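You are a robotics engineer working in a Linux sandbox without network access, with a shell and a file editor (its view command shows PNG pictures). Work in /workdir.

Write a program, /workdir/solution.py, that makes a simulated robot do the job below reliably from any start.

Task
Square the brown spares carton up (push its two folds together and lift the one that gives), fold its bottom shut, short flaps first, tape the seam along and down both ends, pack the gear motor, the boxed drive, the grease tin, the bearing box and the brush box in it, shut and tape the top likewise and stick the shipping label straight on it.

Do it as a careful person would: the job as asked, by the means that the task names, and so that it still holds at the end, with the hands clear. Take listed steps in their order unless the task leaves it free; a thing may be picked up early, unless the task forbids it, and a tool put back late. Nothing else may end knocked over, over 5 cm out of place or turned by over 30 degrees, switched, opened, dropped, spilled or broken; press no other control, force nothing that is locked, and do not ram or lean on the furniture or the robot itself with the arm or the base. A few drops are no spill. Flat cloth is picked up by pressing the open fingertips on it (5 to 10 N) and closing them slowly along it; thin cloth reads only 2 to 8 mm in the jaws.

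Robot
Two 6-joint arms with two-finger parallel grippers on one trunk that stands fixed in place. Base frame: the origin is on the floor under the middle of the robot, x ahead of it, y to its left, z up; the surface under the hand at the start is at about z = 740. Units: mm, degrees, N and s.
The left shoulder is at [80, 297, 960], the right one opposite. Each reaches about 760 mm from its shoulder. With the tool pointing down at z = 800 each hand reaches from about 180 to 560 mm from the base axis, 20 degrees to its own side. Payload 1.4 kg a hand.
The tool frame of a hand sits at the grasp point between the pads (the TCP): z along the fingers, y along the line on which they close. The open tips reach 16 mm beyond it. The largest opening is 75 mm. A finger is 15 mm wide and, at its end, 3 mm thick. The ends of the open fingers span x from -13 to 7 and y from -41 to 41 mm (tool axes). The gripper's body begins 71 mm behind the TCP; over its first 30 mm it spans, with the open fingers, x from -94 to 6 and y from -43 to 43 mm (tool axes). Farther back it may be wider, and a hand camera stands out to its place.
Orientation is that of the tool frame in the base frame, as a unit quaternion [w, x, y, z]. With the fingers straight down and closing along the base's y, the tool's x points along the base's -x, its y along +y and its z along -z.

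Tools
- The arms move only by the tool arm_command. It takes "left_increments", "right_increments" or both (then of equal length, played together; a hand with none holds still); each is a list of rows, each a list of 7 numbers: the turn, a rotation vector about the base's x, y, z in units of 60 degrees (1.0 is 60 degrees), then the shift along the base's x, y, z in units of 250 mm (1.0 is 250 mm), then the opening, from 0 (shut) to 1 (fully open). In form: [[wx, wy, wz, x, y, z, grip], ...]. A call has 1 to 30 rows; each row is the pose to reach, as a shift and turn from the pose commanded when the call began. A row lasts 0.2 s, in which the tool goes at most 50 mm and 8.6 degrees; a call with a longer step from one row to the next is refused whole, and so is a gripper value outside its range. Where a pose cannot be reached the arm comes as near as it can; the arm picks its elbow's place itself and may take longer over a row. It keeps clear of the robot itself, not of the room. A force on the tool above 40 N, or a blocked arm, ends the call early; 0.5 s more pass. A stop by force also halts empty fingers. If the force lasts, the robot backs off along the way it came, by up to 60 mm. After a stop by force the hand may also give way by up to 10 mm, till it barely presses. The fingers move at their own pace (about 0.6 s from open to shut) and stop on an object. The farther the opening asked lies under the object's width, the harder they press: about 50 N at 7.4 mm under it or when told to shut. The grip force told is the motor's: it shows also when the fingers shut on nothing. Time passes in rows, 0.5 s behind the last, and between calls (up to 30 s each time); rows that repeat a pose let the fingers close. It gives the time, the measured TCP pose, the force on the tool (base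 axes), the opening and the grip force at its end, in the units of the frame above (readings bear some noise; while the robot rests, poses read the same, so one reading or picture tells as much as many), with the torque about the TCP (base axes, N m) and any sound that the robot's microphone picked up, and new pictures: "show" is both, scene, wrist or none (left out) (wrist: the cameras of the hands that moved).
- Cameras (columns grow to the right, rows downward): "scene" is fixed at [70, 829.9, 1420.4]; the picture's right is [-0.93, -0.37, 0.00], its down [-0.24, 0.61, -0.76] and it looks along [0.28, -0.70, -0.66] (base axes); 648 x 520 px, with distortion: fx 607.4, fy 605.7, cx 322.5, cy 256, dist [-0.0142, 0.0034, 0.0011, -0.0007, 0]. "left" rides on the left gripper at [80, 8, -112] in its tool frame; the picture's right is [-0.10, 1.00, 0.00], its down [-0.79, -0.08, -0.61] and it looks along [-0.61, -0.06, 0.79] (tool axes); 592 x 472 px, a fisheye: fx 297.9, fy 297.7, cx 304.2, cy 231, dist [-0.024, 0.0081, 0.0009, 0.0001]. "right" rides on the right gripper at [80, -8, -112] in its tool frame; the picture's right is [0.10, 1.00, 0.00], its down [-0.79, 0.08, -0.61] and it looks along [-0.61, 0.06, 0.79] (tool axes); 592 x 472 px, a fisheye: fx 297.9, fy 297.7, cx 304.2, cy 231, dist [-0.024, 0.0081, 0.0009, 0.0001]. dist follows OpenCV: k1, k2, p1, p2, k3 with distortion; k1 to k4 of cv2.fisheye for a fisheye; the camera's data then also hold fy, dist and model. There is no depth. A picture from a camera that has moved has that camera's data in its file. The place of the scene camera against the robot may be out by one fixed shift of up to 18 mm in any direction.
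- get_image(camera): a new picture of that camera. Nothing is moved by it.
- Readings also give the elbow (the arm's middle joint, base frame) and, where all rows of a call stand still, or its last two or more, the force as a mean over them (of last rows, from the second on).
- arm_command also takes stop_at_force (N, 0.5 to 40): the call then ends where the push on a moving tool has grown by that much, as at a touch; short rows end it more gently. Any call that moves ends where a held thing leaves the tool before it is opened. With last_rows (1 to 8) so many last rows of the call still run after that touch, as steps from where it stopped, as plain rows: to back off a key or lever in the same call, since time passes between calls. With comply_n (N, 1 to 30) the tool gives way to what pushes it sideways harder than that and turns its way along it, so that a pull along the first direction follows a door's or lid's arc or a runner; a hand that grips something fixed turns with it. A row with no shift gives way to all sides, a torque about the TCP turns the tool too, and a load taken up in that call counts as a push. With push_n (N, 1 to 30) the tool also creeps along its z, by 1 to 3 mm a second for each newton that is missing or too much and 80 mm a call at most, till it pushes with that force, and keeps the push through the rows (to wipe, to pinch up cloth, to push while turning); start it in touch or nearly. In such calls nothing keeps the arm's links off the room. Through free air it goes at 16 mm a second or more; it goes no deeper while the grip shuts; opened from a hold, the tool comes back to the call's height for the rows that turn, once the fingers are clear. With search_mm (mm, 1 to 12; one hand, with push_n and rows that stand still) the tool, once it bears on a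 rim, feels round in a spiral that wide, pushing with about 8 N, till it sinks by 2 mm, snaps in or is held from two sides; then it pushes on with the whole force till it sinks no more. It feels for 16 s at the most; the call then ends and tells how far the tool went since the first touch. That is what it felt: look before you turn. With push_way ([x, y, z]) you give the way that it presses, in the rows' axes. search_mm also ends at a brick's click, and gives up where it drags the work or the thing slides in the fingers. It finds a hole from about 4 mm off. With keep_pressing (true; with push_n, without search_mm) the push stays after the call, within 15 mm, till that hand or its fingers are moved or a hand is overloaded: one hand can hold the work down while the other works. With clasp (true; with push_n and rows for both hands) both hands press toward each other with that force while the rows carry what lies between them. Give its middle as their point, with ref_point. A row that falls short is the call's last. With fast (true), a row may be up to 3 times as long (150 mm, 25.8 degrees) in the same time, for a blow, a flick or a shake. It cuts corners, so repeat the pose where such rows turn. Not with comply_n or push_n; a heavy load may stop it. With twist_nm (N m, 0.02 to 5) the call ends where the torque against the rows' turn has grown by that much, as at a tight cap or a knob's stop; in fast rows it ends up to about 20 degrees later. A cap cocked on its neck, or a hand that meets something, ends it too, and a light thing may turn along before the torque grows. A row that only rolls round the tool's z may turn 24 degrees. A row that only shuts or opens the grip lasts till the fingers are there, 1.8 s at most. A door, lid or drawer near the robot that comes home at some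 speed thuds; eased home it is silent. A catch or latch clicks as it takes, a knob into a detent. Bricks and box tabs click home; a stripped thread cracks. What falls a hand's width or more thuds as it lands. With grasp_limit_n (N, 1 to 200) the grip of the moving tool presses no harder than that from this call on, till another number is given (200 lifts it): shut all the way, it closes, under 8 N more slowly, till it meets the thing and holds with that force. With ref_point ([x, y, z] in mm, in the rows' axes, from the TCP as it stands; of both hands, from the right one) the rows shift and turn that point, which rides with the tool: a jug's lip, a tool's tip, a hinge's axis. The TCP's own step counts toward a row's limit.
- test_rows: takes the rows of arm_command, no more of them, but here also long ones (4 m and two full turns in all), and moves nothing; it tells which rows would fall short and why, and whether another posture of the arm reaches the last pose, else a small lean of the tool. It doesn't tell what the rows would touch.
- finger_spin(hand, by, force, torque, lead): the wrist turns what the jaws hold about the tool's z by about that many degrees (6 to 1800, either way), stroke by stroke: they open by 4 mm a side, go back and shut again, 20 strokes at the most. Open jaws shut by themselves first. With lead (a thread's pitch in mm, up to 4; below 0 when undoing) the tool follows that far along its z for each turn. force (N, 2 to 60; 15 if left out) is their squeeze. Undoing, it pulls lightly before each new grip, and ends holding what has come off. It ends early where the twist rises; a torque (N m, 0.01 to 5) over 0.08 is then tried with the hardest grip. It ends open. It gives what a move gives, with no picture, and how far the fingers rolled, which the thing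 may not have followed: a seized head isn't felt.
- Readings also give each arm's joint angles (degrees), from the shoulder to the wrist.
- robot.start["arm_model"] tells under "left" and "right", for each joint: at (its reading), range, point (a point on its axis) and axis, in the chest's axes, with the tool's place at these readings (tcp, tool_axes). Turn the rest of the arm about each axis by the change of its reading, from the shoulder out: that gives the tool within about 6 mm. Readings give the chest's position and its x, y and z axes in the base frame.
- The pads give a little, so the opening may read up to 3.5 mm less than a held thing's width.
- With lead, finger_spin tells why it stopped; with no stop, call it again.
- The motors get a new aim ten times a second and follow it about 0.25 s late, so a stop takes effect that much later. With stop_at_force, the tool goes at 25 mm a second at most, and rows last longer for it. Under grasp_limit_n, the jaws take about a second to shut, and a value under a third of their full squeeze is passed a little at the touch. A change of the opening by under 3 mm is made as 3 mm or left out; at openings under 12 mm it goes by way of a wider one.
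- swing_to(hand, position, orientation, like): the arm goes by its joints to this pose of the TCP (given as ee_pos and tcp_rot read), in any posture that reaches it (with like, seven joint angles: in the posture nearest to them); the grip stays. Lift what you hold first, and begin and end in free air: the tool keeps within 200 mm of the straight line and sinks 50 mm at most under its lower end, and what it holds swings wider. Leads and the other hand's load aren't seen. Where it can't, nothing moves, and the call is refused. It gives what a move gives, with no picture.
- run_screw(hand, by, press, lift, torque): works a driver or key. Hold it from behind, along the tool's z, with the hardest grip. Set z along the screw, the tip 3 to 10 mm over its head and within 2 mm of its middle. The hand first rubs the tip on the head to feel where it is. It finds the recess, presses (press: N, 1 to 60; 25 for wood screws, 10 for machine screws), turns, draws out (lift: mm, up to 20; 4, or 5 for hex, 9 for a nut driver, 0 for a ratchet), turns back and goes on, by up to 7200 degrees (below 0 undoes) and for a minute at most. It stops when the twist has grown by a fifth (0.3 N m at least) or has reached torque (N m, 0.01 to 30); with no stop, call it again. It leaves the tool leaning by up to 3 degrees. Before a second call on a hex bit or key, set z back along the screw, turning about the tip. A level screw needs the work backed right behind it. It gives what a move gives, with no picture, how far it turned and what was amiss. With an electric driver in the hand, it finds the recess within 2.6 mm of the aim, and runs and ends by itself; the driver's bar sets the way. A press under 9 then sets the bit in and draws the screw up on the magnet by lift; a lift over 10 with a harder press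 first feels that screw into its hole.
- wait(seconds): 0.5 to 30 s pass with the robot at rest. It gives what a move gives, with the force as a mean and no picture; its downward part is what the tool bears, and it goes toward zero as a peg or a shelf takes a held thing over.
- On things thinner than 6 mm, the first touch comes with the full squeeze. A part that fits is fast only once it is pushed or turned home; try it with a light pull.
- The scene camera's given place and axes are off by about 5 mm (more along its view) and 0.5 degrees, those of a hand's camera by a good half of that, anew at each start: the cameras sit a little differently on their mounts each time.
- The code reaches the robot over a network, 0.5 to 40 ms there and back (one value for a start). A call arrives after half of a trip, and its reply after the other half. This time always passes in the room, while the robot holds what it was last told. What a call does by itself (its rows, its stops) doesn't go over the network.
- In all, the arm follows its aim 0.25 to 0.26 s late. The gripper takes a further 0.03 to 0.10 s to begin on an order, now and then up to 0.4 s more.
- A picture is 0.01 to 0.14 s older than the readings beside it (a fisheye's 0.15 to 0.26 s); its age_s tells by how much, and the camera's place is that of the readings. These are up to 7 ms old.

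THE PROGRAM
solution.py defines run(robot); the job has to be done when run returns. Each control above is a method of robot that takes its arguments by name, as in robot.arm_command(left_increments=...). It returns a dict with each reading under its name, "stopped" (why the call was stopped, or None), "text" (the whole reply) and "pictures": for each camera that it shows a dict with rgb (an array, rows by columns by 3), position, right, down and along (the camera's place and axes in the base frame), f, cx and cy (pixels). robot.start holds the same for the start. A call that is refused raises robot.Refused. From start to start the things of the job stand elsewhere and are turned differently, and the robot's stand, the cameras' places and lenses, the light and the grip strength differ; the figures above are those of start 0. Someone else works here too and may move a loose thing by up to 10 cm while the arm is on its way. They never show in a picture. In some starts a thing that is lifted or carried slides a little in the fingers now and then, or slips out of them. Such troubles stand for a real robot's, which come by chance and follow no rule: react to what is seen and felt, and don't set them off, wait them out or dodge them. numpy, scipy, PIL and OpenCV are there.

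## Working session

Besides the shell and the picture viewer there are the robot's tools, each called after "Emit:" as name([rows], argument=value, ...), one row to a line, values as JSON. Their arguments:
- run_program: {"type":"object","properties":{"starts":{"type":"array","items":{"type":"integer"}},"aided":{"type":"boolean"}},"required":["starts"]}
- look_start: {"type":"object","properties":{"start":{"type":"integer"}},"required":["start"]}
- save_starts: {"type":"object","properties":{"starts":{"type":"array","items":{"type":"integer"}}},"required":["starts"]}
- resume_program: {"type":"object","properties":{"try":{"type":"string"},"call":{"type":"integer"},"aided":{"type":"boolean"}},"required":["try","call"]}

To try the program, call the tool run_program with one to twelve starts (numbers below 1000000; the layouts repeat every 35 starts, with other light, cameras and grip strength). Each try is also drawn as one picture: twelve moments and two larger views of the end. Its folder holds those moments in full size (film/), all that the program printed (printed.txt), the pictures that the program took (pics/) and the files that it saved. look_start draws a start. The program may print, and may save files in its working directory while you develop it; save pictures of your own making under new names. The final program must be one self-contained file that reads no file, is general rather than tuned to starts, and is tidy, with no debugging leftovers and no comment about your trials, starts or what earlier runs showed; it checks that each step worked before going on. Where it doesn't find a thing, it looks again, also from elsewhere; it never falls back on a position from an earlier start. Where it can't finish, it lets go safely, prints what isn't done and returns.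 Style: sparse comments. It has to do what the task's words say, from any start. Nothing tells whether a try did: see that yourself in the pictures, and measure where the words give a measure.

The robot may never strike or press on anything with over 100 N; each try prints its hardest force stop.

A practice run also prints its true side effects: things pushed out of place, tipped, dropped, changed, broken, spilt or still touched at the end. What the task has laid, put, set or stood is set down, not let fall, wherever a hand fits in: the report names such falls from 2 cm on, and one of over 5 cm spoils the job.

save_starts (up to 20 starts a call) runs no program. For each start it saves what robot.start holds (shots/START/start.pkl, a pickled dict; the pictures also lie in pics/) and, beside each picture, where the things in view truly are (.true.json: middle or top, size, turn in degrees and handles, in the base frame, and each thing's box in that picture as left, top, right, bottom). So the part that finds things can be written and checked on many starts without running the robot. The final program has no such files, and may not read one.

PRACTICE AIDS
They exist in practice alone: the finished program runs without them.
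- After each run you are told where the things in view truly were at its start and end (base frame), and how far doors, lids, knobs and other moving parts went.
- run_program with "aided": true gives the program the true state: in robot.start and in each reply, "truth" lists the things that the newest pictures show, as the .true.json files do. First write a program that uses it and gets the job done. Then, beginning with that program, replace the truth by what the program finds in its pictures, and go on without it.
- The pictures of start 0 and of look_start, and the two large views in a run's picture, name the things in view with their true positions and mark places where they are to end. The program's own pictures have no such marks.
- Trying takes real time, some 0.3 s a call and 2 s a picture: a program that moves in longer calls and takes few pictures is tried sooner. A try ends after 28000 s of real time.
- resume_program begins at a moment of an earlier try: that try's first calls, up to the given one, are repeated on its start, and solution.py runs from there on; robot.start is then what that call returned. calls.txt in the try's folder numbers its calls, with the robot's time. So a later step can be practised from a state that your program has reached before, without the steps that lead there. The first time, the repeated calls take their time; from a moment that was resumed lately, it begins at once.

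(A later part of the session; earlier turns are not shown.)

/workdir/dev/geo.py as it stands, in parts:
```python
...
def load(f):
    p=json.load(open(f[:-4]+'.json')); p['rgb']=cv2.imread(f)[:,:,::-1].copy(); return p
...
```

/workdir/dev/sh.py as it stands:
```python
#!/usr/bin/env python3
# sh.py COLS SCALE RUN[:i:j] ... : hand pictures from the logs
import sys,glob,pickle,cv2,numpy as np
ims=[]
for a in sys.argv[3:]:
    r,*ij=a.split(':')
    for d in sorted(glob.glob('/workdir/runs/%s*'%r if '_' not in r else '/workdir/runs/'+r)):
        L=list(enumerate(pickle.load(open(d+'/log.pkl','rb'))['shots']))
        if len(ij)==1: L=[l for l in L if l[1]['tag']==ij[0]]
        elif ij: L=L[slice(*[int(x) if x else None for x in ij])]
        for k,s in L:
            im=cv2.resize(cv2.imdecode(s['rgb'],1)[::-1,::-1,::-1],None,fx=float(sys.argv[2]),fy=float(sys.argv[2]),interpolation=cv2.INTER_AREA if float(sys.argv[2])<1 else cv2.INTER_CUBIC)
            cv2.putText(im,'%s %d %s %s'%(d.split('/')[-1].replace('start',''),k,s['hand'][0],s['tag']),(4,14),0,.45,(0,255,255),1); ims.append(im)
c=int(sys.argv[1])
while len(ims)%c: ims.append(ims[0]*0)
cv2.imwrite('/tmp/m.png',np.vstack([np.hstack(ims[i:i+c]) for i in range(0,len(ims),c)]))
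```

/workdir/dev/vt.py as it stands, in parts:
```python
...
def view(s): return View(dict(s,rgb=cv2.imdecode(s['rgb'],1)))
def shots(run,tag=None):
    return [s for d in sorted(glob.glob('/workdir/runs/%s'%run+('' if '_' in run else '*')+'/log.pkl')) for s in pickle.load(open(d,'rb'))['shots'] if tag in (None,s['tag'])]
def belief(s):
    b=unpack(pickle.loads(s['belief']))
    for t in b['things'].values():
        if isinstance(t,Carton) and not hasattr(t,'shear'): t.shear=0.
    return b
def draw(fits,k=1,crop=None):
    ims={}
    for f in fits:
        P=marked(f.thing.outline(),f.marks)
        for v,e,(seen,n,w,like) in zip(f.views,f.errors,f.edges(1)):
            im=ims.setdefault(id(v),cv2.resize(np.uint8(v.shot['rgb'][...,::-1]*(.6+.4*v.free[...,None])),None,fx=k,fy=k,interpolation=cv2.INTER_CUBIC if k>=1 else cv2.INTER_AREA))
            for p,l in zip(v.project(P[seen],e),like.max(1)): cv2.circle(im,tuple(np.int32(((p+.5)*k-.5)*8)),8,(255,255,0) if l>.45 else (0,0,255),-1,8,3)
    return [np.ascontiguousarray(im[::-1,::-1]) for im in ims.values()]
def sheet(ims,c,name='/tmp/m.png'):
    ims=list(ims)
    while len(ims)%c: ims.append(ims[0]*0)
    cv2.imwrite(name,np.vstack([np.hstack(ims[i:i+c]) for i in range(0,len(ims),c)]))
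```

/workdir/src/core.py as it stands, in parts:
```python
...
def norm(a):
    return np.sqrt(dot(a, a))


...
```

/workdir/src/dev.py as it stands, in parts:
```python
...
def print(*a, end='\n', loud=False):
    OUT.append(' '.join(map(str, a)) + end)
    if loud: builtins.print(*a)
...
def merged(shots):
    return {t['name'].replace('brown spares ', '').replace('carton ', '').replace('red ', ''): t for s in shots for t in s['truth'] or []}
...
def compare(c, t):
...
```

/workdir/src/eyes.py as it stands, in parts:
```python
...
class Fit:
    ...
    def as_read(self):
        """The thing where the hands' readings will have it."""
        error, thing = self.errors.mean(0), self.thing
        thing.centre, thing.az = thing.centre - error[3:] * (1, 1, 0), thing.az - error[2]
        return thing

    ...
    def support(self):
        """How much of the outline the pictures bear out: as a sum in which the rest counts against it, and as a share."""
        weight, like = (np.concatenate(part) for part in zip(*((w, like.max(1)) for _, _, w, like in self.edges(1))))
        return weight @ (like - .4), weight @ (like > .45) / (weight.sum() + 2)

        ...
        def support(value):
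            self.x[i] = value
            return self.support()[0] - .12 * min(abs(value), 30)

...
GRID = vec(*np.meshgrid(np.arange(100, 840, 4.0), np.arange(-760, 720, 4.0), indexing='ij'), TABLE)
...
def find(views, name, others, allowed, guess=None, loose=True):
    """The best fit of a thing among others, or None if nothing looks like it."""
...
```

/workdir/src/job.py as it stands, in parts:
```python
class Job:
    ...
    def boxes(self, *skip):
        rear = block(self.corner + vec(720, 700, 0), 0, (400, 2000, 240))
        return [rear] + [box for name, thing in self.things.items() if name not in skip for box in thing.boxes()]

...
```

Emit:
run_program(starts=[0,13,1,7], aided=true)

```text
start 0: the program ran to its end; ended at 346 s after 184 calls; force stops 0; side effects: so carton left top is still touched; picture: runs/102_start0/film.png
truly, at the start (base frame, mm): brown spares carton middle [306.0, 88.0, 742.0], turned -78.0 degrees; gear motor middle [311.0, -376.0, 760.0], turned 22.0 degrees; brown spares carton inside top [262.0, 80.0, 823.0], turned -78.0 degrees; boxed drive middle [294.0, 433.0, 756.0], turned -154.0 degrees; grease tin middle [425.0, -377.0, 760.0], turned 178.0 degrees; bearing box middle [464.0, 373.0, 754.0], turned 94.0 degrees; brush box middle [532.0, 153.0, 751.0], turned 51.0 degrees; shipping label middle [555.0, 337.0, 815.0], turned -98.0 degrees; brown spares carton left wall middle [299.0, 123.0, 748.0], turned to 2.0 degrees (shut 90.0, open 0.0); brown spares carton left top flap middle [384.0, 140.0, 748.0], turned to 0.0 degrees (shut 90.0, open 0.0); brown spares carton left bottom flap middle [213.0, 105.0, 748.0], turned to 0.0 degrees (shut 90.0, open 0.0); brown spares carton front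 top flap middle [395.0, 107.0, 742.0], turned to 0.0 degrees (shut 90.0, open 0.0); brown spares carton front bottom flap middle [216.0, 70.0, 742.0], turned to 0.0 degrees (shut 90.0, open 0.0); red tape gun middle [453.0, -222.0, 769.0], turned 10.0 degrees; label feeder middle [581.0, 334.0, 777.0], turned -98.0 degrees; brown spares carton right bottom flap middle [259.0, -120.0, 745.0], turned to -0.0 degrees (shut 90.0, open 0.0)
truly, at the end (base frame, mm): brown spares carton middle [448.0, -119.0, 860.0], turned -15.0 degrees; gear motor middle [311.0, -376.0, 760.0], turned 22.0 degrees; boxed drive middle [294.0, 433.0, 756.0], turned -154.0 degrees; grease tin middle [425.0, -377.0, 760.0], turned 178.0 degrees; bearing box middle [464.0, 373.0, 754.0], turned 94.0 degrees; brush box middle [532.0, 153.0, 751.0], turned 51.0 degrees; shipping label middle [555.0, 337.0, 815.0], turned -98.0 degrees; brown spares carton left top flap middle [391.0, -10.0, 972.0], turned to 2.4 degrees (shut 90.0, open 0.0); brown spares carton back top flap middle [420.0, 66.0, 857.0], turned to 0.8 degrees (shut 90.0, open 0.0); brown spares carton left wall middle [472.0, -41.0, 977.0], turned to 89.7 degrees (shut 90.0, open 0.0); brown spares carton back wall middle [506.0, 34.0, 860.0], turned to 90.2 degrees (shut 90.0, open 0.0); brown spares carton front top flap middle [364.0, -84.0, 857.0], turned to 4.6 degrees (shut 90.0, open 0.0); brown spares carton back bottom flap middle [539.0, -22.0, 862.0], turned to 90.0 degrees (shut 90.0, open 0.0); brown spares carton front bottom flap middle [509.0, -99.0, 862.0], turned to 90.2 degrees (shut 90.0, open 0.0); brown spares carton right top flap middle [400.0, -13.0, 742.0], turned to 2.2 degrees (shut 90.0, open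 0.0); brown spares carton right bottom flap middle [523.0, -60.0, 786.0], turned to 89.9 degrees (shut 90.0, open 0.0)
truly, parts that move: brown spares carton left wall turns from 90 (shut) to 0 (open) degrees: 2 at the start, 2 to 135 on the way, 89.7 at the end; brown spares carton left top flap turns from 90 (shut) to 0 (open) degrees: 0 at the start, 0 to 2.4 on the way, 2.4 at the end; brown spares carton left bottom flap turns from 90 (shut) to 0 (open) degrees: 0 at the start, 0 to 149.2 on the way, 89.9 at the end; brown spares carton front top flap turns from 90 (shut) to 0 (open) degrees: 0 at the start, 0 to 16.7 on the way, 4.6 at the end; brown spares carton front bottom flap turns from 90 (shut) to 0 (open) degrees: 0 at the start, -6.4 to 90.3 on the way, 90.2 at the end; brown spares carton right bottom flap turns from 90 (shut) to 0 (open) degrees: -0 at the start, -0 to 144.6 on the way, 89.9 at the end; brown spares carton back bottom flap turns from 90 (shut) to 0 (open) degrees: 0 at the start, -4.9 to 90.3 on the way, 90 at the end; brown spares carton right wall turns from 90 (shut) to 0 (open) degrees: 2 at the start, 2 to 135 on the way, 89.8 at the end
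FAILED set the carton upright the flap is not between the fingers ['set_upright:1498', 'pinch:1509']

start 13: the program ran to its end; ended at 271 s after 153 calls; force stops 0; side effects: so carton back bottom is still touched; so carton front bottom is still touched; so gun is still touched; picture: runs/102_start13/film.png
truly, at the start (base frame, mm): brown spares carton middle [435.0, 30.0, 742.0], turned -90.0 degrees; gear motor middle [345.0, -478.0, 760.0], turned -80.0 degrees; brown spares carton inside top [390.0, 30.0, 823.0], turned -90.0 degrees; boxed drive middle [335.0, 216.0, 756.0], turned -87.0 degrees; grease tin middle [563.0, -484.0, 760.0], turned 57.0 degrees; bearing box middle [395.0, 381.0, 754.0], turned 145.0 degrees; brush box middle [440.0, 295.0, 751.0], turned 152.0 degrees; shipping label middle [555.0, 245.0, 815.0], turned -90.0 degrees; brown spares carton left bottom flap middle [348.0, 65.0, 748.0], turned to 0.0 degrees (shut 90.0, open 0.0); brown spares carton left wall middle [435.0, 65.0, 748.0], turned to 2.0 degrees (shut 90.0, open 0.0); brown spares carton front bottom flap middle [344.0, 30.0, 742.0], turned to 0.0 degrees (shut 90.0, open 0.0); red tape gun middle [459.0, -346.0, 769.0], turned 10.0 degrees; label feeder middle [581.0, 245.0, 777.0], turned -90.0 degrees; brown spares carton left top flap middle [522.0, 65.0, 748.0], turned to 0.0 degrees (shut 90.0, open 0.0); brown spares carton front top flap middle [526.0, 30.0, 742.0], turned to 0.0 degrees (shut 90.0, open 0.0); brown spares carton right bottom flap middle [348.0, -165.0, 745.0], turned to -0.0 degrees (shut 90.0, open 0.0)
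truly, at the end (base frame, mm): brown spares carton middle [341.0, -69.0, 871.0], turned -16.0 degrees; gear motor middle [345.0, -478.0, 760.0], turned -80.0 degrees; brown spares carton inside top [364.0, 9.0, 916.0], turned -16.0 degrees; boxed drive middle [328.0, 215.0, 756.0], turned -87.0 degrees; grease tin middle [563.0, -484.0, 760.0], turned 57.0 degrees; bearing box middle [395.0, 381.0, 754.0], turned 145.0 degrees; brush box middle [440.0, 295.0, 751.0], turned 152.0 degrees; shipping label middle [555.0, 245.0, 815.0], turned -90.0 degrees; brown spares carton left bottom flap middle [294.0, 28.0, 918.0], turned to 90.0 degrees (shut 90.0, open 0.0); brown spares carton front bottom flap middle [353.0, -31.0, 929.0], turned to 79.8 degrees (shut 90.0, open 0.0); brown spares carton back bottom flap middle [382.0, 47.0, 922.0], turned to 90.3 degrees (shut 90.0, open 0.0); red tape gun middle [519.0, -53.0, 991.0], turned -33.0 degrees; brown spares carton left wall middle [255.0, 41.0, 871.0], turned to 87.6 degrees (shut 90.0, open 0.0); brown spares carton back wall middle [393.0, 86.0, 871.0], turned to 92.4 degrees (shut 90.0, open 0.0); brown spares carton right bottom flap middle [441.0, -11.0, 918.0], turned to 90.1 degrees (shut 90.0, open 0.0); brown spares carton left top flap middle [255.0, 41.0, 784.0], turned to 0.0 degrees (shut 90.0, open 0.0)
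truly, parts that move: brown spares carton left bottom flap turns from 90 (shut) to 0 (open) degrees: 0 at the start, 0 to 141.8 on the way, 90 at the end; brown spares carton left wall turns from 90 (shut) to 0 (open) degrees: 2 at the start, 2 to 135 on the way, 87.6 at the end; brown spares carton front bottom flap turns from 90 (shut) to 0 (open) degrees: 0 at the start, -2.5 to 87.4 on the way, 79.8 at the end; brown spares carton left top flap turns from 90 (shut) to 0 (open) degrees: 0 at the start, 0 to 0 on the way, 0 at the end; brown spares carton front top flap turns from 90 (shut) to 0 (open) degrees: 0 at the start, -0.3 to 11 on the way, 0.7 at the end; brown spares carton right bottom flap turns from 90 (shut) to 0 (open) degrees: -0 at the start, -0 to 150.4 on the way, 90.1 at the end; brown spares carton back bottom flap turns from 90 (shut) to 0 (open) degrees: 0 at the start, -11.3 to 90.3 on the way, 90.3 at the end; brown spares carton right wall turns from 90 (shut) to 0 (open) degrees: 2 at the start, 2 to 135 on the way, 87.6 at the end
FAILED tape the bottom the roller is not to be seen ['tape:1351', 'aim_gun:1803', 'aim_gun:1319']

start 1: the program ran to its end; ended at 578 s after 302 calls; force stops 0; side effects: none; picture: runs/102_start1/film.png
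truly, at the start (base frame, mm): brown spares carton middle [391.0, 66.0, 742.0], turned -86.0 degrees; gear motor middle [335.0, -458.0, 760.0], turned -75.0 degrees; brown spares carton inside top [346.0, 63.0, 823.0], turned -86.0 degrees; boxed drive middle [310.0, 331.0, 756.0], turned -178.0 degrees; grease tin middle [477.0, -464.0, 760.0], turned 87.0 degrees; bearing box middle [414.0, 459.0, 754.0], turned 63.0 degrees; brush box middle [475.0, 320.0, 751.0], turned -141.0 degrees; shipping label middle [614.0, 288.0, 815.0], turned -102.0 degrees; brown spares carton left bottom flap middle [301.0, 95.0, 748.0], turned to 0.0 degrees (shut 90.0, open 0.0); brown spares carton left wall middle [388.0, 101.0, 748.0], turned to 2.0 degrees (shut 90.0, open 0.0); brown spares carton front bottom flap middle [299.0, 60.0, 742.0], turned to 0.0 degrees (shut 90.0, open 0.0); brown spares carton left top flap middle [476.0, 106.0, 748.0], turned to 0.0 degrees (shut 90.0, open 0.0); brown spares carton front top flap middle [482.0, 72.0, 742.0], turned to 0.0 degrees (shut 90.0, open 0.0); red tape gun middle [509.0, -275.0, 769.0], turned 25.0 degrees; label feeder middle [640.0, 282.0, 777.0], turned -102.0 degrees; brown spares carton back bottom flap middle [310.0, -100.0, 751.0], turned to 0.0 degrees (shut 90.0, open 0.0)
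truly, at the end (base frame, mm): brown spares carton middle [479.0, -4.0, 792.0], turned -92.0 degrees; gear motor middle [422.0, -49.0, 768.0], turned 5.0 degrees; boxed drive middle [438.0, 55.0, 764.0], turned -12.0 degrees; grease tin middle [477.0, -464.0, 760.0], turned 87.0 degrees; bearing box middle [414.0, 459.0, 754.0], turned 63.0 degrees; brush box middle [475.0, 320.0, 751.0], turned -141.0 degrees; shipping label middle [614.0, 288.0, 815.0], turned -102.0 degrees; brown spares carton right top flap middle [392.0, -142.0, 873.0], turned to -35.3 degrees (shut 90.0, open 0.0); brown spares carton right wall middle [392.0, -119.0, 793.0], turned to 88.4 degrees (shut 90.0, open 0.0); red tape gun middle [338.0, -623.0, 769.0], turned 26.0 degrees; brown spares carton right bottom flap middle [392.0, -78.0, 746.0], turned to 89.9 degrees (shut 90.0, open 0.0); brown spares carton front top flap middle [480.0, -4.0, 884.0], turned to -1.5 degrees (shut 90.0, open 0.0); brown spares carton back top flap middle [315.0, -1.0, 885.0], turned to -0.6 degrees (shut 90.0, open 0.0); brown spares carton back wall middle [315.0, -1.0, 794.0], turned to 91.6 degrees (shut 90.0, open 0.0); brown spares carton front bottom flap middle [438.0, -2.0, 742.0], turned to 90.2 degrees (shut 90.0, open 0.0); brown spares carton back bottom flap middle [355.0, -3.0, 742.0], turned to 89.6 degrees (shut 90.0, open 0.0)
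truly, parts that move: brown spares carton left bottom flap turns from 90 (shut) to 0 (open) degrees: 0 at the start, 0 to 152.3 on the way, 89.9 at the end; brown spares carton left wall turns from 90 (shut) to 0 (open) degrees: 2 at the start, 2 to 135 on the way, 88.4 at the end; brown spares carton front bottom flap turns from 90 (shut) to 0 (open) degrees: 0 at the start, -2.5 to 90.4 on the way, 90.2 at the end; brown spares carton left top flap turns from 90 (shut) to 0 (open) degrees: 0 at the start, -73.5 to 2.3 on the way, -35.4 at the end; brown spares carton front top flap turns from 90 (shut) to 0 (open) degrees: 0 at the start, -2.2 to 10 on the way, -1.5 at the end; brown spares carton back bottom flap turns from 90 (shut) to 0 (open) degrees: 0 at the start, -5 to 90.3 on the way, 89.6 at the end; brown spares carton right bottom flap turns from 90 (shut) to 0 (open) degrees: -0 at the start, -0 to 143.9 on the way, 89.9 at the end; brown spares carton right wall turns from 90 (shut) to 0 (open) degrees: 2 at the start, 2 to 135 on the way, 88.4 at the end
FAILED pack the grease tin the grease tin keeps moving ['<lambda>:1689', 'pack:1680']

start 7: the program ran to its end; ended at 96 s after 54 calls; force stops 0; side effects: so carton back bottom is still touched; picture: runs/102_start7/film.png
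truly, at the start (base frame, mm): brown spares carton middle [321.0, 17.0, 742.0], turned -93.0 degrees; gear motor middle [269.0, -492.0, 760.0], turned 179.0 degrees; brown spares carton inside top [276.0, 19.0, 823.0], turned -93.0 degrees; boxed drive middle [405.0, 271.0, 756.0], turned -11.0 degrees; grease tin middle [568.0, -505.0, 760.0], turned 53.0 degrees; bearing box middle [302.0, 240.0, 754.0], turned 55.0 degrees; brush box middle [352.0, 368.0, 751.0], turned 55.0 degrees; shipping label middle [529.0, 239.0, 815.0], turned -79.0 degrees; red tape gun middle [465.0, -347.0, 769.0], turned 2.0 degrees; brown spares carton right wall middle [310.0, -178.0, 745.0], turned to 2.0 degrees (shut 90.0, open 0.0); brown spares carton right bottom flap middle [223.0, -173.0, 745.0], turned to -0.0 degrees (shut 90.0, open 0.0); brown spares carton right top flap middle [397.0, -183.0, 745.0], turned to -0.0 degrees (shut 90.0, open 0.0); brown spares carton back wall middle [312.0, -143.0, 751.0], turned to 178.0 degrees (shut 90.0, open 0.0); brown spares carton back bottom flap middle [221.0, -138.0, 751.0], turned to 0.0 degrees (shut 90.0, open 0.0); brown spares carton back top flap middle [403.0, -148.0, 751.0], turned to 0.0 degrees (shut 90.0, open 0.0); label feeder middle [555.0, 244.0, 777.0], turned -79.0 degrees
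truly, at the end (base frame, mm): brown spares carton middle [266.0, 201.0, 902.0], turned -107.0 degrees; gear motor middle [269.0, -492.0, 760.0], turned 179.0 degrees; brown spares carton inside top [291.0, 160.0, 982.0], turned -107.0 degrees; grease tin middle [568.0, -505.0, 760.0], turned 53.0 degrees; brush box middle [352.0, 368.0, 751.0], turned 55.0 degrees; shipping label middle [529.0, 239.0, 815.0], turned -79.0 degrees; brown spares carton back bottom flap middle [321.0, 143.0, 1072.0], turned to -1.5 degrees (shut 90.0, open 0.0); brown spares carton left bottom flap middle [295.0, 272.0, 1060.0], turned to 0.0 degrees (shut 90.0, open 0.0); brown spares carton back wall middle [382.0, 152.0, 1006.0], turned to 80.7 degrees (shut 90.0, open 0.0); brown spares carton front bottom flap middle [204.0, 192.0, 968.0], turned to 1.2 degrees (shut 90.0, open 0.0); brown spares carton left wall middle [355.0, 281.0, 997.0], turned to 99.3 degrees (shut 90.0, open 0.0); brown spares carton right bottom flap middle [233.0, 64.0, 973.0], turned to 0.0 degrees (shut 90.0, open 0.0); brown spares carton right wall middle [293.0, 73.0, 910.0], turned to 99.3 degrees (shut 90.0, open 0.0); brown spares carton back top flap middle [445.0, 161.0, 940.0], turned to 0.4 degrees (shut 90.0, open 0.0); brown spares carton left top flap middle [415.0, 289.0, 934.0], turned to -0.0 degrees (shut 90.0, open 0.0); brown spares carton right top flap middle [353.0, 81.0, 847.0], turned to 0.0 degrees (shut 90.0, open 0.0)
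truly, parts that move: brown spares carton right wall turns from 90 (shut) to 0 (open) degrees: 2 at the start, 2 to 135 on the way, 99.3 at the end; brown spares carton right bottom flap turns from 90 (shut) to 0 (open) degrees: -0 at the start, -0 to -0 on the way, 0 at the end; brown spares carton right top flap turns from 90 (shut) to 0 (open) degrees: -0 at the start, -0 to -0 on the way, 0 at the end; brown spares carton back wall turns from 90 (shut) to 0 (open) degrees: 178 at the start, 45 to 178 on the way, 80.7 at the end; brown spares carton back bottom flap turns from 90 (shut) to 0 (open) degrees: 0 at the start, -3.2 to 2.3 on the way, -1.5 at the end; brown spares carton back top flap turns from 90 (shut) to 0 (open) degrees: 0 at the start, 0 to 0.4 on the way, 0.4 at the end; brown spares carton left bottom flap turns from 90 (shut) to 0 (open) degrees: 0 at the start, 0 to 0 on the way, 0 at the end; brown spares carton left wall turns from 90 (shut) to 0 (open) degrees: 2 at the start, 2 to 135 on the way, 99.3 at the end
FAILED stand the carton up the carton is not as it should be ['stand_up:1084', 'see_carton:929']
```

```bash
cd /workdir; cat runs/102_start1/log.txt | cut -c1-190 | sed -n '/^\[6\]/,$p'
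```

```text
[6] turn the gun t=136
  park [ 321.4 -613.9   25.8] 62.6
  spot moved [  1. -10.] 0 tape(-5,-4,2)
  ~ gripped gun in hand: centre [6.5 0.4 1.3] handle [6.9 1.1 1.9] 21.8 54.0
  ~ lifted gun in hand: centre [6.3 0.2 0.3] handle [5.8 1.5 0.4] 21.8 54.0
[7] start a long bottom flap t=156
  start [30.8 13.3] 9.5
  bend [52. 90.] 19.9
  ~ wedged c[401.  14. 871.] az-23 tip0 lean-0 w[87.7] bb=3 lb=99 rb=98 l[-1.  0. -0.] r[-0.  3.  7.]
  ~ started c[402.  13. 874.] az-22 tip1 lean1 w[87.5] bb=29 lb=100 rb=98 l[-1.  2. -1.] r[1. 2. 7.]
  ~ bent c[403.   3. 877.] az-23 tip3 lean3 w[87.6] bb=55 lb=92 rb=88 l[-0. -3.  3.] r[3. 3. 0.]
    fit carton 0.92;  seen moved [6. 0.] 0 cart(1,0,2) sh-2 [88. 25. 91. -3.] | c[404.   7. 871.] az-23 tip0 lean-0 w[88.4] bb=25 lb=91 rb=87
[8] fold the long bottom flaps t=190
  fork [15.4 15.   0. ] 12.8
  folded 7.5
  ~ over c[407.   9. 871.] az-24 tip0 lean0 w[88.1] bb=90 bt=-6 fb=84 ft=10 lb=91 rb=90 l[ 33. -19.  45.] r[12. 18. 30.]
    fit carton 0.90;  seen moved [3. 6.] -1 cart(1,0,2) sh-1 [99. 52. 90. 45.] | c[407.  13. 871.] az-23 tip0 lean-0 w[88.4] bb=51 fb=45 ft=2 lb=91 rb=88
[9] hold the bottom shut t=217
  held [-1.5, 0.9, 8.6]
  ~ held c[408.  14. 871.] az-23 tip0 lean-0 w[88.4] bb=83 fb=90 lb=91 rb=90 l[ 53. -44.  64.] r[-2.  0. -1.]
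[10] tape the bottom t=228
  spot moved [ 1. -3.] 0 tape(-4,-1,1)
  ~ gripped gun in hand: centre [ 3.1 -1.9  0.9] handle [2.2 0.  1.1] 21.8 54.1
  ~ lifted gun in hand: centre [ 2.  -2.5 -0.4] handle [ 1.1 -0.5  0.1] 21.8 53.8
    roller 0.85;  aim [ 0.  8. -4.] true [-5.8  8.6 -3.6]
  (160, -40, 0) [155.3   0.9 -37.5]
  (np.float64(131.5), -40, 0, -6) [127.5  -4.8 -46.1]
  (np.float64(131.5), -40, 0, -8) [128.1  -4.5 -46.2]
  ~ wall c[407.  14. 871.] az-23 tip0 lean-0 w[88.4] bb=83 fb=90 lb=91 rb=90 l[ 53. -44.  64.] r[ 49. -28.  -2.]
  (102, 13, 8, 0, 7) [96.8 -2.3  9.8]
  ~ top c[406.  12. 871.] az-23 tip0 lean-0 w[88.4] bb=89 fb=90 ft=3 lb=91 rb=90 l[ 52. -45.  63.] r[ 2. -1. 21.]
    roller 0.90;  aim [ 0.  7. -2.] true [ 5.8  3.3 -2.5]
  (20, 13, 12, 0, 7) [29.3 -0.5 13.3]
  (-85, 13, 48, 0, 7) [-82.6  -1.5  13.6]
  ~ pinned c[401.  17. 871.] az-23 tip0 lean0 w[88.4] bb=89 fb=90 lb=91 rb=90 l[ 68. -52.  91.] r[ 5.  2. 32.]
  (np.float64(-131.5), -13, 48, 5) [-133.7    0.7  -11.2]
  (np.float64(-131.5), -47, 48, 6) [-130.7    6.8  -34.3]
  (np.float64(-131.5), -43, 26, 6) [-130.2    7.8  -35. ]
  ~ cut c[403.  15. 871.] az-22 tip0 lean0 w[88.4] bb=89 fb=90 lb=91 rb=90 l[ 69. -52.  90.] r[-31.  16. -35.]
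  (-160, 45, 40) [-163.6   -0.6   38.8]
    fit carton 0.82;  seen moved [-16.   1.] 1 cart(-8,-3,2) sh-1 [ 93.  89.  83. 109.] | c[399.  17. 871.] az-22 tip0 lean-0 w[88.4] bb=89 fb=90 lb=91 rb=90
[11] lay the carton down t=319
  clasp left [-43.1  32.    4. ] 15.0
  clasp right [-30.   32.    3.9] 31.4
  ~ laid c[441. -26. 874.] az-22 tip102 lean-5 w[88.4] bb=89 fb=90 lb=90 rb=90 l[27. 28.  7.] r[ -2. -35.  -4.]
    fit lying carton 0.96;  seen moved [-17.  -1.] 3 lyin(-12,-1,1) sh1 [] | c[444. -20. 858.] az-18 tip90 lean1 w[88.4] bb=89 fb=90 lb=90 rb=90
[12] set the carton upright t=339
  upright [(0, 'l', array([71. , 56.2, 64. ])), (-2, 'r', array([65.9, 57.6, 49.3]))]
  ~ hanging c[390.  17. 799.] az63 tip177 lean-1 w[88.4] bb=89 lb=90 l[ 0. -2.  5.] r[-1.  2.  1.]
    fit carton 0.94;  seen moved [6. 7.] -1 cart(3,0,0) sh1 [-4.  0. -1. -2.] | c[387.   6. 793.] az63 tip180 lean0 w[88.4] bb=89 lb=90
[13] turn the carton t=362
  turn 14.3 left 90.0
    fit carton 0.89;  seen moved [ 4. -3.] -1 cart(-1,2,1) sh1 [-13.   0.   0.  -7.] | c[390.  -6. 793.] az89 tip180 lean0 w[88.4] lb=89
[14] spread the short flaps t=383
  bend [25. -0.] 20.7
  bend [25. -0.] 20.7
  ~ splayed c[397.  -4. 793.] az88 tip180 lean0 w[88.4] lb=89 lt=-73 rb=89 rt=-73 l[-1. -1.  8.] r[ 4. -0.  2.]
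    fit carton 0.99;  seen moved [9. 2.] -1 cart(2,1,0) sh2 [-35.  -1. -36.  -1.] | c[397.  -2. 793.] az88 tip180 lean0 w[88.4] lb=89 lt=-35 rt=-35
[15] pack the gear motor t=403
  plan right -3.0 [ 28.9  18.8  11.   10.  960. ] [ -8.5  -0.   -3.2   0.8   3.6   0.  -11.1  -0.2   0.3   9.1  10.6   0. ]
  spot moved [  2. -15.] 0 gear(-7,-7,3)
  spot moved [18.  8.] 179 gear(12,2,2)
  spot moved [-6. -8.] -4 gear(6,-6,-2)
  plan right -3.1 [ 18.5  26.6  11.1   8.7 960. ] [-9.6 -0.  -6.9  1.1  9.2 -0.2 -8.3 -0.1  0.3 33.5 13.5  0. ]
  spot moved [-9.  3.] -176 gear(-3,-4,3)
  spot moved [-3.  1.] 0 gear(-6,-3,2)
  lifted 39.8 [-0.2  2.5 -8.4]
  down [-5.9  2.5 -0.3]
    fit carton 0.97;  seen moved [ 2. -1.] 0 cart(3,0,0) sh2 [-35.  -0. -36.  -2.] | c[397.  -2. 793.] az88 tip180 lean0 w[88.4] lb=89 lt=-35 rt=-35
     gear motor [ 27. -46.  28.] 5.0 plan [ 35. -57.] {'tilt': 0}
[16] pack the boxed drive t=451
  plan left -3.5 [33.  18.2 11.  11.2  5.8] [-22.2   0.3  -4.9  -3.2  -7.8   0.1   9.6  -0.1   0.   14.5 -22.1   0. ]
  spot moved [4. 6.] 3 boxe(3,10,2)
  spot moved [ 1. -1.] -1 boxe(4,9,2)
  lifted 49.4 [-2.2 -0.4 -3.8]
  down [-3.8 -3.5 -0.7]
    fit carton 0.98;  seen moved [-7. -2.] 1 cart(-4,-2,1) sh2 [-36.  -0. -36.  -4.] | c[397.  -2. 793.] az88 tip180 lean0 w[88.4] lb=89 lt=-35 rb=89 rt=-35
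     boxed drive [39. 58. 24.] -12.0 plan [33. 55.] {'tilt': 0}
[17] pack the grease tin t=485
  plan right -6.5 [27.5 12.4  8.7 10.2  5.2] [-11.4   0.2   7.9  -2.9  -3.6   1.4   5.9   0.2   0.3  34.9  -1.2   3.6]
    find grease tin 0.95 0.00;  UNSPOTTED moved [0. 0.] 0 grea(-6,4,0)
  spot moved [ 3. -5.] 0 grea(-3,-1,0)
  plan right -6.5 [27.  12.4  8.7 10.2  5.2] [-11.4   0.2   7.9  -2.9  -3.6   1.4   5.9   0.2   0.3  34.9  -1.2   3.6]
    find grease tin 0.96 0.00;  UNSPOTTED moved [0. 0.] 0 grea(-3,-1,0)
    find grease tin 0.62 0.24;  spot moved [0. 1.] 0 grea(-3,0,0)
  plan right -6.5 [27.1 12.4  8.7 10.2  5.2] [-11.4   0.2   7.9  -2.9  -3.6   1.4   5.9   0.2   0.3  34.9  -1.2   3.6]
    find grease tin 0.96 0.00;  UNSPOTTED moved [0. 0.] 0 grea(-3,0,0)
  spot moved [-1. -4.] 0 grea(-4,-5,0)
  plan right -6.5 [26.6 12.4  8.7 10.2  5.2] [-11.4   0.2   7.9  -2.9  -3.6   1.4   5.9   0.2   0.3  34.9  -1.2   3.6]
    find grease tin 0.96 0.00;  UNSPOTTED moved [0. 0.] 0 grea(-4,-5,0)
  spot moved [ 0. -2.] 0 grea(-4,-7,0)
  plan right -6.5 [26.5 12.4  8.7 10.2  5.2] [-11.4   0.2   7.9  -2.9  -3.6   1.4   5.9   0.2   0.3  34.9  -1.2   3.6]
    find grease tin 0.96 0.00;  UNSPOTTED moved [0. 0.] 0 grea(-4,-7,0)
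  spot moved [-1.  3.] 0 grea(-5,-4,0)
FAILED pack the grease tin the grease tin keeps moving ['<lambda>:1689', 'pack:1680']
wall {'arm_command': 685, 'get_image': 81, 'wait': 15} cpu 59
```

```bash
cd /workdir; cat runs/102_start7/log.txt | cut -c1-190 | tail -12;  cat runs/102_start13/log.txt | cut -c1-190 | sed -n '/^\[6\]/,$p'
```

```text
    fit flat carton 0.80;  seen moved [ 4. -1.] 0 flat(-3,9,-1) sh0 [] | c[340. -64. 719.] az28 tip75 lean61 w[2.0] 
  opened 8 379.4 26.1
  ~ shifted c[346. -14. 822.] az6 tip89 lean86 w[78.9]  l[-3.  8. -3.] r[ 7. -6. 21.]
  ~ over c[343.  25. 786.] az-9 tip86 lean71 w[135.0]  l[-1.  0. -0.] r[ 7. 14. 36.]
    fit tube 0.96;  seen moved [ -6. -23.] 1 tube(-3,4,0) sh1 [] | c[344. -44. 824.] az-11 tip90 lean89 w[91.8] 
[3] stand the carton up t=59
  stand {'left': (array([35.4,  0.1]), np.float64(10.687356948852539)), 'right': (array([35.3,  0. ]), np.float64(10.61154556274414))}
    fit carton 0.24;  UNSEEN moved [0. 0.] 0 cart(123,-99,-15) sh0 [0. 0. 0. 0.] | c[262.  98. 942.] az97 tip29 lean19 w[84.8] bb=-3
    fit carton 0.14;  UNSEEN moved [0. 0.] 0 cart(42,-133,29) sh0 [0. 0. 0. 0.] | c[ 343.  133. 1064.] az2 tip79 lean20 w[100.7] 
    fit carton 0.25;  UNSEEN moved [0. 0.] 0 cart(61,-178,14) sh0 [0. 0. 0. 0.] | c[324. 178. 954.] az60 tip44 lean37 w[99.4] 
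FAILED stand the carton up the carton is not as it should be ['stand_up:1084', 'see_carton:929']
wall {'arm_command': 99, 'get_image': 25, 'wait': 9} cpu 18
[6] turn the gun t=145
  park [ 335.7 -636.8   25.2] 64.3
  spot moved [-3. -6.] 2 tape(-4,-1,4)
  ~ gripped gun in hand: centre [ 2.8  1.3 -1.2] handle [ 2.   7.  -1.6] 21.9 57.8
  ~ lifted gun in hand: centre [ 2.2  1.2 -2.8] handle [ 0.4  7.  -2.9] 21.9 58.0
[7] start a long bottom flap t=164
  start [30.8 13.3] 9.5
  bend [52. 90.] 18.1
  ~ wedged c[385.  -8. 872.] az-18 tip0 lean-0 w[87.6] bb=-3 lb=94 rb=109 l[1. 1. 1.] r[1. 0. 6.]
  ~ started c[386.  -9. 872.] az-19 tip0 lean-0 w[87.6] bb=22 lb=92 rb=109 l[0. 0. 9.] r[ 2. -0.  5.]
  ~ bent c[390. -10. 872.] az-19 tip0 lean0 w[87.6] bb=50 fb=-2 lb=86 rb=90 l[ 3. -3. 17.] r[ 3.  1. -0.]
    fit carton 0.95;  seen moved [4. 1.] 1 cart(3,4,1) sh-2 [93. 22. 85. -2.] | c[390.  -8. 871.] az-18 tip0 lean-0 w[87.6] bb=22 lb=84 rb=90
[8] fold the long bottom flaps t=198
  fork [13.9 10.2  0.1] 13.1
  folded 11.0
  ~ over c[392.  -6. 871.] az-16 tip0 lean0 w[91.0] bb=90 fb=87 ft=9 lb=90 rb=90 l[  9. -14.  20.] r[19. 20. 25.]
    fit carton 0.95;  seen moved [ 1. -1.] 2 cart(-1,-1,1) sh-1 [94. 49. 88. 48.] | c[395.  -4. 871.] az-17 tip0 lean0 w[88.3] bb=48 fb=48 ft=2 lb=88 rb=90
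[9] hold the bottom shut t=224
  held [-1.4, -1.2, 8.0]
  ~ held c[396.  -4. 871.] az-17 tip0 lean-0 w[87.6] bb=90 fb=79 lb=90 rb=90 l[ 47. -48.  63.] r[ 2. -1. -1.]
[10] tape the bottom t=235
  spot moved [-12.  -9.] -1 tape(-18,-15,3)
  ~ gripped gun in hand: centre [22.5 -1.5  1.3] handle [21.4  5.8  1.6] 21.9 58.2
  ~ lifted gun in hand: centre [20.9 -2.7 -0.1] handle [19.8  4.1 -0.6] 21.9 58.2
    roller 0.62;  aim [  0. -12.   9.] true [-18.2  -6.6 -14.6]
  (160, -40, 0) [160.1  -1.4 -36.9]
  (np.float64(131.5), -40, 0, -6) [142.5  -1.5 -42.2]
  (np.float64(131.5), -40, 0, -8) [129.1  -1.2 -41.1]
  ~ wall c[396.  -3. 871.] az-17 tip0 lean-0 w[87.6] bb=90 fb=79 lb=90 rb=90 l[ 47. -46.  62.] r[ 48. -22.   5.]
  (102, 13, 8, 0, 7) [132.1 -17.3 -17.9]
  ~ top c[396.  -3. 871.] az-17 tip0 lean-0 w[87.6] bb=90 fb=79 lb=90 rb=90 l[ 47. -46.  62.] r[ 25. -15.  -9.]
    roller 0.00;FAILED tape the bottom the roller is not to be seen ['tape:1351', 'aim_gun:1803', 'aim_gun:1319']
wall {'arm_command': 291, 'get_image': 41, 'wait': 17} cpu 25
```

```bash
cd /workdir; tail -22 runs/102_start7/calls.txt | tr '\n' ';'; ls runs/102_start7/film; python3 dev/sh.py 3 0.6 102_start7:-8:; cat dev/mont.py | head -30
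```

```text
33 54.3 s wait;34 57.6 s arm_command;35 59.2 s arm_command;36 59.3 s get_image;37 59.3 s get_image;38 61.5 s arm_command;39 66.5 s arm_command;40 71.2 s arm_command;41 72.8 s arm_command;42 74.9 s arm_command;43 78.5 s arm_command;44 79.8 s arm_command;45 80.5 s arm_command;46 84.0 s arm_command;47 84.1 s get_image;48 84.1 s get_image;49 90.3 s arm_command;50 90.4 s get_image;51 90.5 s get_image;52 95.4 s arm_command;53 95.4 s get_image;54 95.5 s get_image;00_0s.png
01_19s.png
02_24s.png
03_35s.png
04_40s.png
05_46s.png
06_54s.png
07_67s.png
08_73s.png
09_84s.png
10_90s.png
11_96s.png
#!/usr/bin/env python3
import sys,cv2,glob,numpy as np,os
# usage: mont.py run cols scale [ids...]
run=sys.argv[1]
if run=='last': run=sorted(glob.glob('/workdir/runs/*'),key=lambda s:(int(os.path.basename(s).split('_')[0]),s))[-1]
elif not os.path.isdir(run): run=sorted(glob.glob('/workdir/runs/%s*'%run))[-1]
cols=int(sys.argv[2]); sc=float(sys.argv[3])
fs=sorted(glob.glob(run+'/pics/*.png'))
if len(sys.argv)>4:
    o=[]
    for a in sys.argv[4:]:
        if ':' in a: 
            i,j=a.split(':'); o+=fs[int(i) if i else None:int(j) if j else None]
        else: o+=[f for f in fs if os.path.basename(f).startswith(a) or os.path.basename(f)[:-4].endswith('_'+a)]
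    fs=o
ims=[]
for f in fs:
    im=cv2.imread(f)
    if 'scene' not in os.path.basename(f): im=im[::-1,::-1]
    im=cv2.resize(im,(int(600*sc),int(480*sc)),interpolation=cv2.INTER_CUBIC if sc>1 else cv2.INTER_AREA)
    cv2.putText(im,os.path.basename(f)[:-4],(4,16),0,.55,(0,255,255),1)
    ims.append(im)
while len(ims)%cols: ims.append(ims[0]*0)
cv2.imwrite('/tmp/m.png',np.vstack([np.hstack(ims[i:i+cols]) for i in range(0,len(ims),cols)]))
print(run,len(fs))
```

View /workdir/runs/102_start7/film.png

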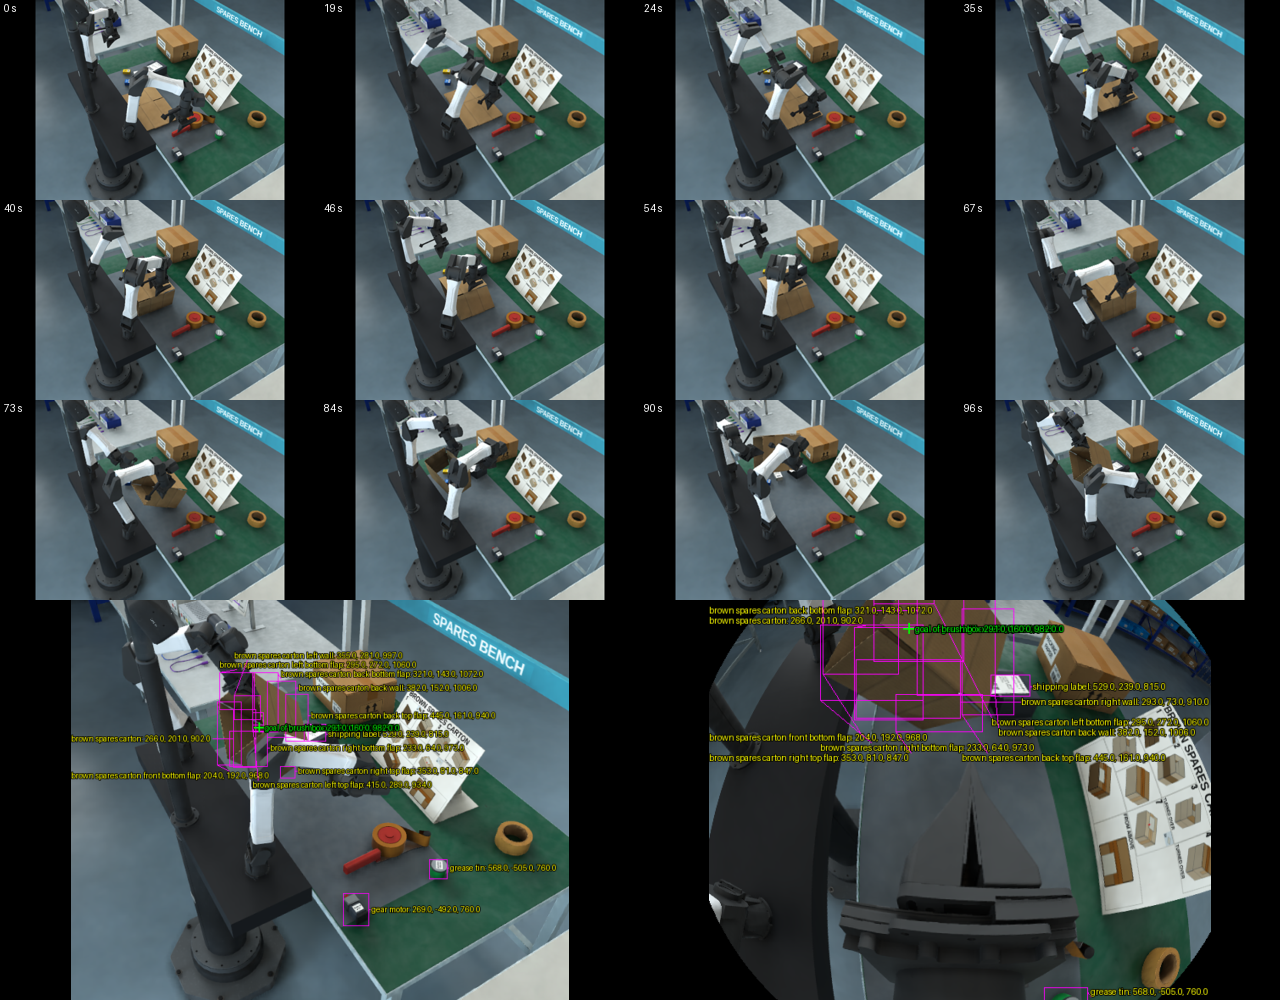

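```bash
cd /workdir; cat dev/vt.py; python3 - <<'EOF'
import pickle
for r in ('102_start13','102_start1','102_start0'):
    L=pickle.load(open('runs/%s/log.pkl'%r,'rb'))['shots']
    print(r,[(k,s['tag'][:14]) for k,s in enumerate(L) if 'gun' in s['tag'] or 'tape' in s['tag']])
EOF
```

```text
import os; os.environ['OMP_NUM_THREADS']=os.environ['OPENBLAS_NUM_THREADS']='1'
import glob,pickle,time,sys
for f in ('core','arms','world','eyes','job','dev'): exec(open('/workdir/src/%s.py'%f).read())
cv2.setNumThreads(1)
def view(s): return View(dict(s,rgb=cv2.imdecode(s['rgb'],1)))
def shots(run,tag=None):
    return [s for d in sorted(glob.glob('/workdir/runs/%s'%run+('' if '_' in run else '*')+'/log.pkl')) for s in pickle.load(open(d,'rb'))['shots'] if tag in (None,s['tag'])]
def belief(s):
    b=unpack(pickle.loads(s['belief']))
    for t in b['things'].values():
        if isinstance(t,Carton) and not hasattr(t,'shear'): t.shear=0.
    return b
def draw(fits,k=1,crop=None):
    ims={}
    for f in fits:
        P=marked(f.thing.outline(),f.marks)
        for v,e,(seen,n,w,like) in zip(f.views,f.errors,f.edges(1)):
            im=ims.setdefault(id(v),cv2.resize(np.uint8(v.shot['rgb'][...,::-1]*(.6+.4*v.free[...,None])),None,fx=k,fy=k,interpolation=cv2.INTER_CUBIC if k>=1 else cv2.INTER_AREA))
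            for p,l in zip(v.project(P[seen],e),like.max(1)): cv2.circle(im,tuple(np.int32(((p+.5)*k-.5)*8)),8,(255,255,0) if l>.45 else (0,0,255),-1,8,3)
    return [np.ascontiguousarray(im[::-1,::-1]) for im in ims.values()]
def sheet(ims,c,name='/tmp/m.png'):
    ims=list(ims)
    while len(ims)%c: ims.append(ims[0]*0)
    cv2.imwrite(name,np.vstack([np.hstack(ims[i:i+c]) for i in range(0,len(ims),c)]))
102_start13 [(18, 'take_gun/turn_'), (19, 'take_gun/turn_'), (20, 'take_gun/turn_'), (25, 'take_gun/tape'), (26, 'take_gun/tape'), (27, 'take_gun/tape'), (28, 'aim_gun/aim_gu'), (29, 'aim_gun/aim_gu')]
102_start1 [(18, 'take_gun/turn_'), (19, 'take_gun/turn_'), (20, 'take_gun/turn_'), (25, 'take_gun/tape'), (26, 'take_gun/tape'), (27, 'take_gun/tape'), (28, 'aim_gun/aim_gu'), (29, 'aim_gun/aim_gu')]
102_start0 [(18, 'take_gun/turn_'), (19, 'take_gun/turn_'), (20, 'take_gun/turn_'), (25, 'take_gun/tape'), (26, 'take_gun/tape'), (27, 'take_gun/tape'), (28, 'aim_gun/aim_gu'), (29, 'aim_gun/aim_gu')]
```

```bash
cd /workdir; cat > /tmp/g.py <<'EOF'
exec(open('/workdir/dev/vt.py').read())
NOTE=lambda *a:None
ims=[]
for r in ('102_start13','102_start1','102_start0'):
    L=shots(r)
    for k in (18,25):
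        s=L[k]; v=view(s); b=belief(s); g=b['things']['tape gun']
        f=find([v],'tape gun',[x for n,t in b['things'].items() if n!='tape gun' for x in t.boxes()],norm(GRID-g.centre)<30,g)
        print(r,k,compare(f.thing,merged([s])),compare(f.as_read(),merged([s])),f.errors,f.support())
        ims+=draw([f],.8)
    ims.append(cv2.resize(cv2.imdecode(L[27]['rgb'],1)[::-1,::-1,::-1],None,fx=.8,fy=.8))
sheet(ims,3)
EOF
python3 /tmp/g.py
```

```text
(no output)
```

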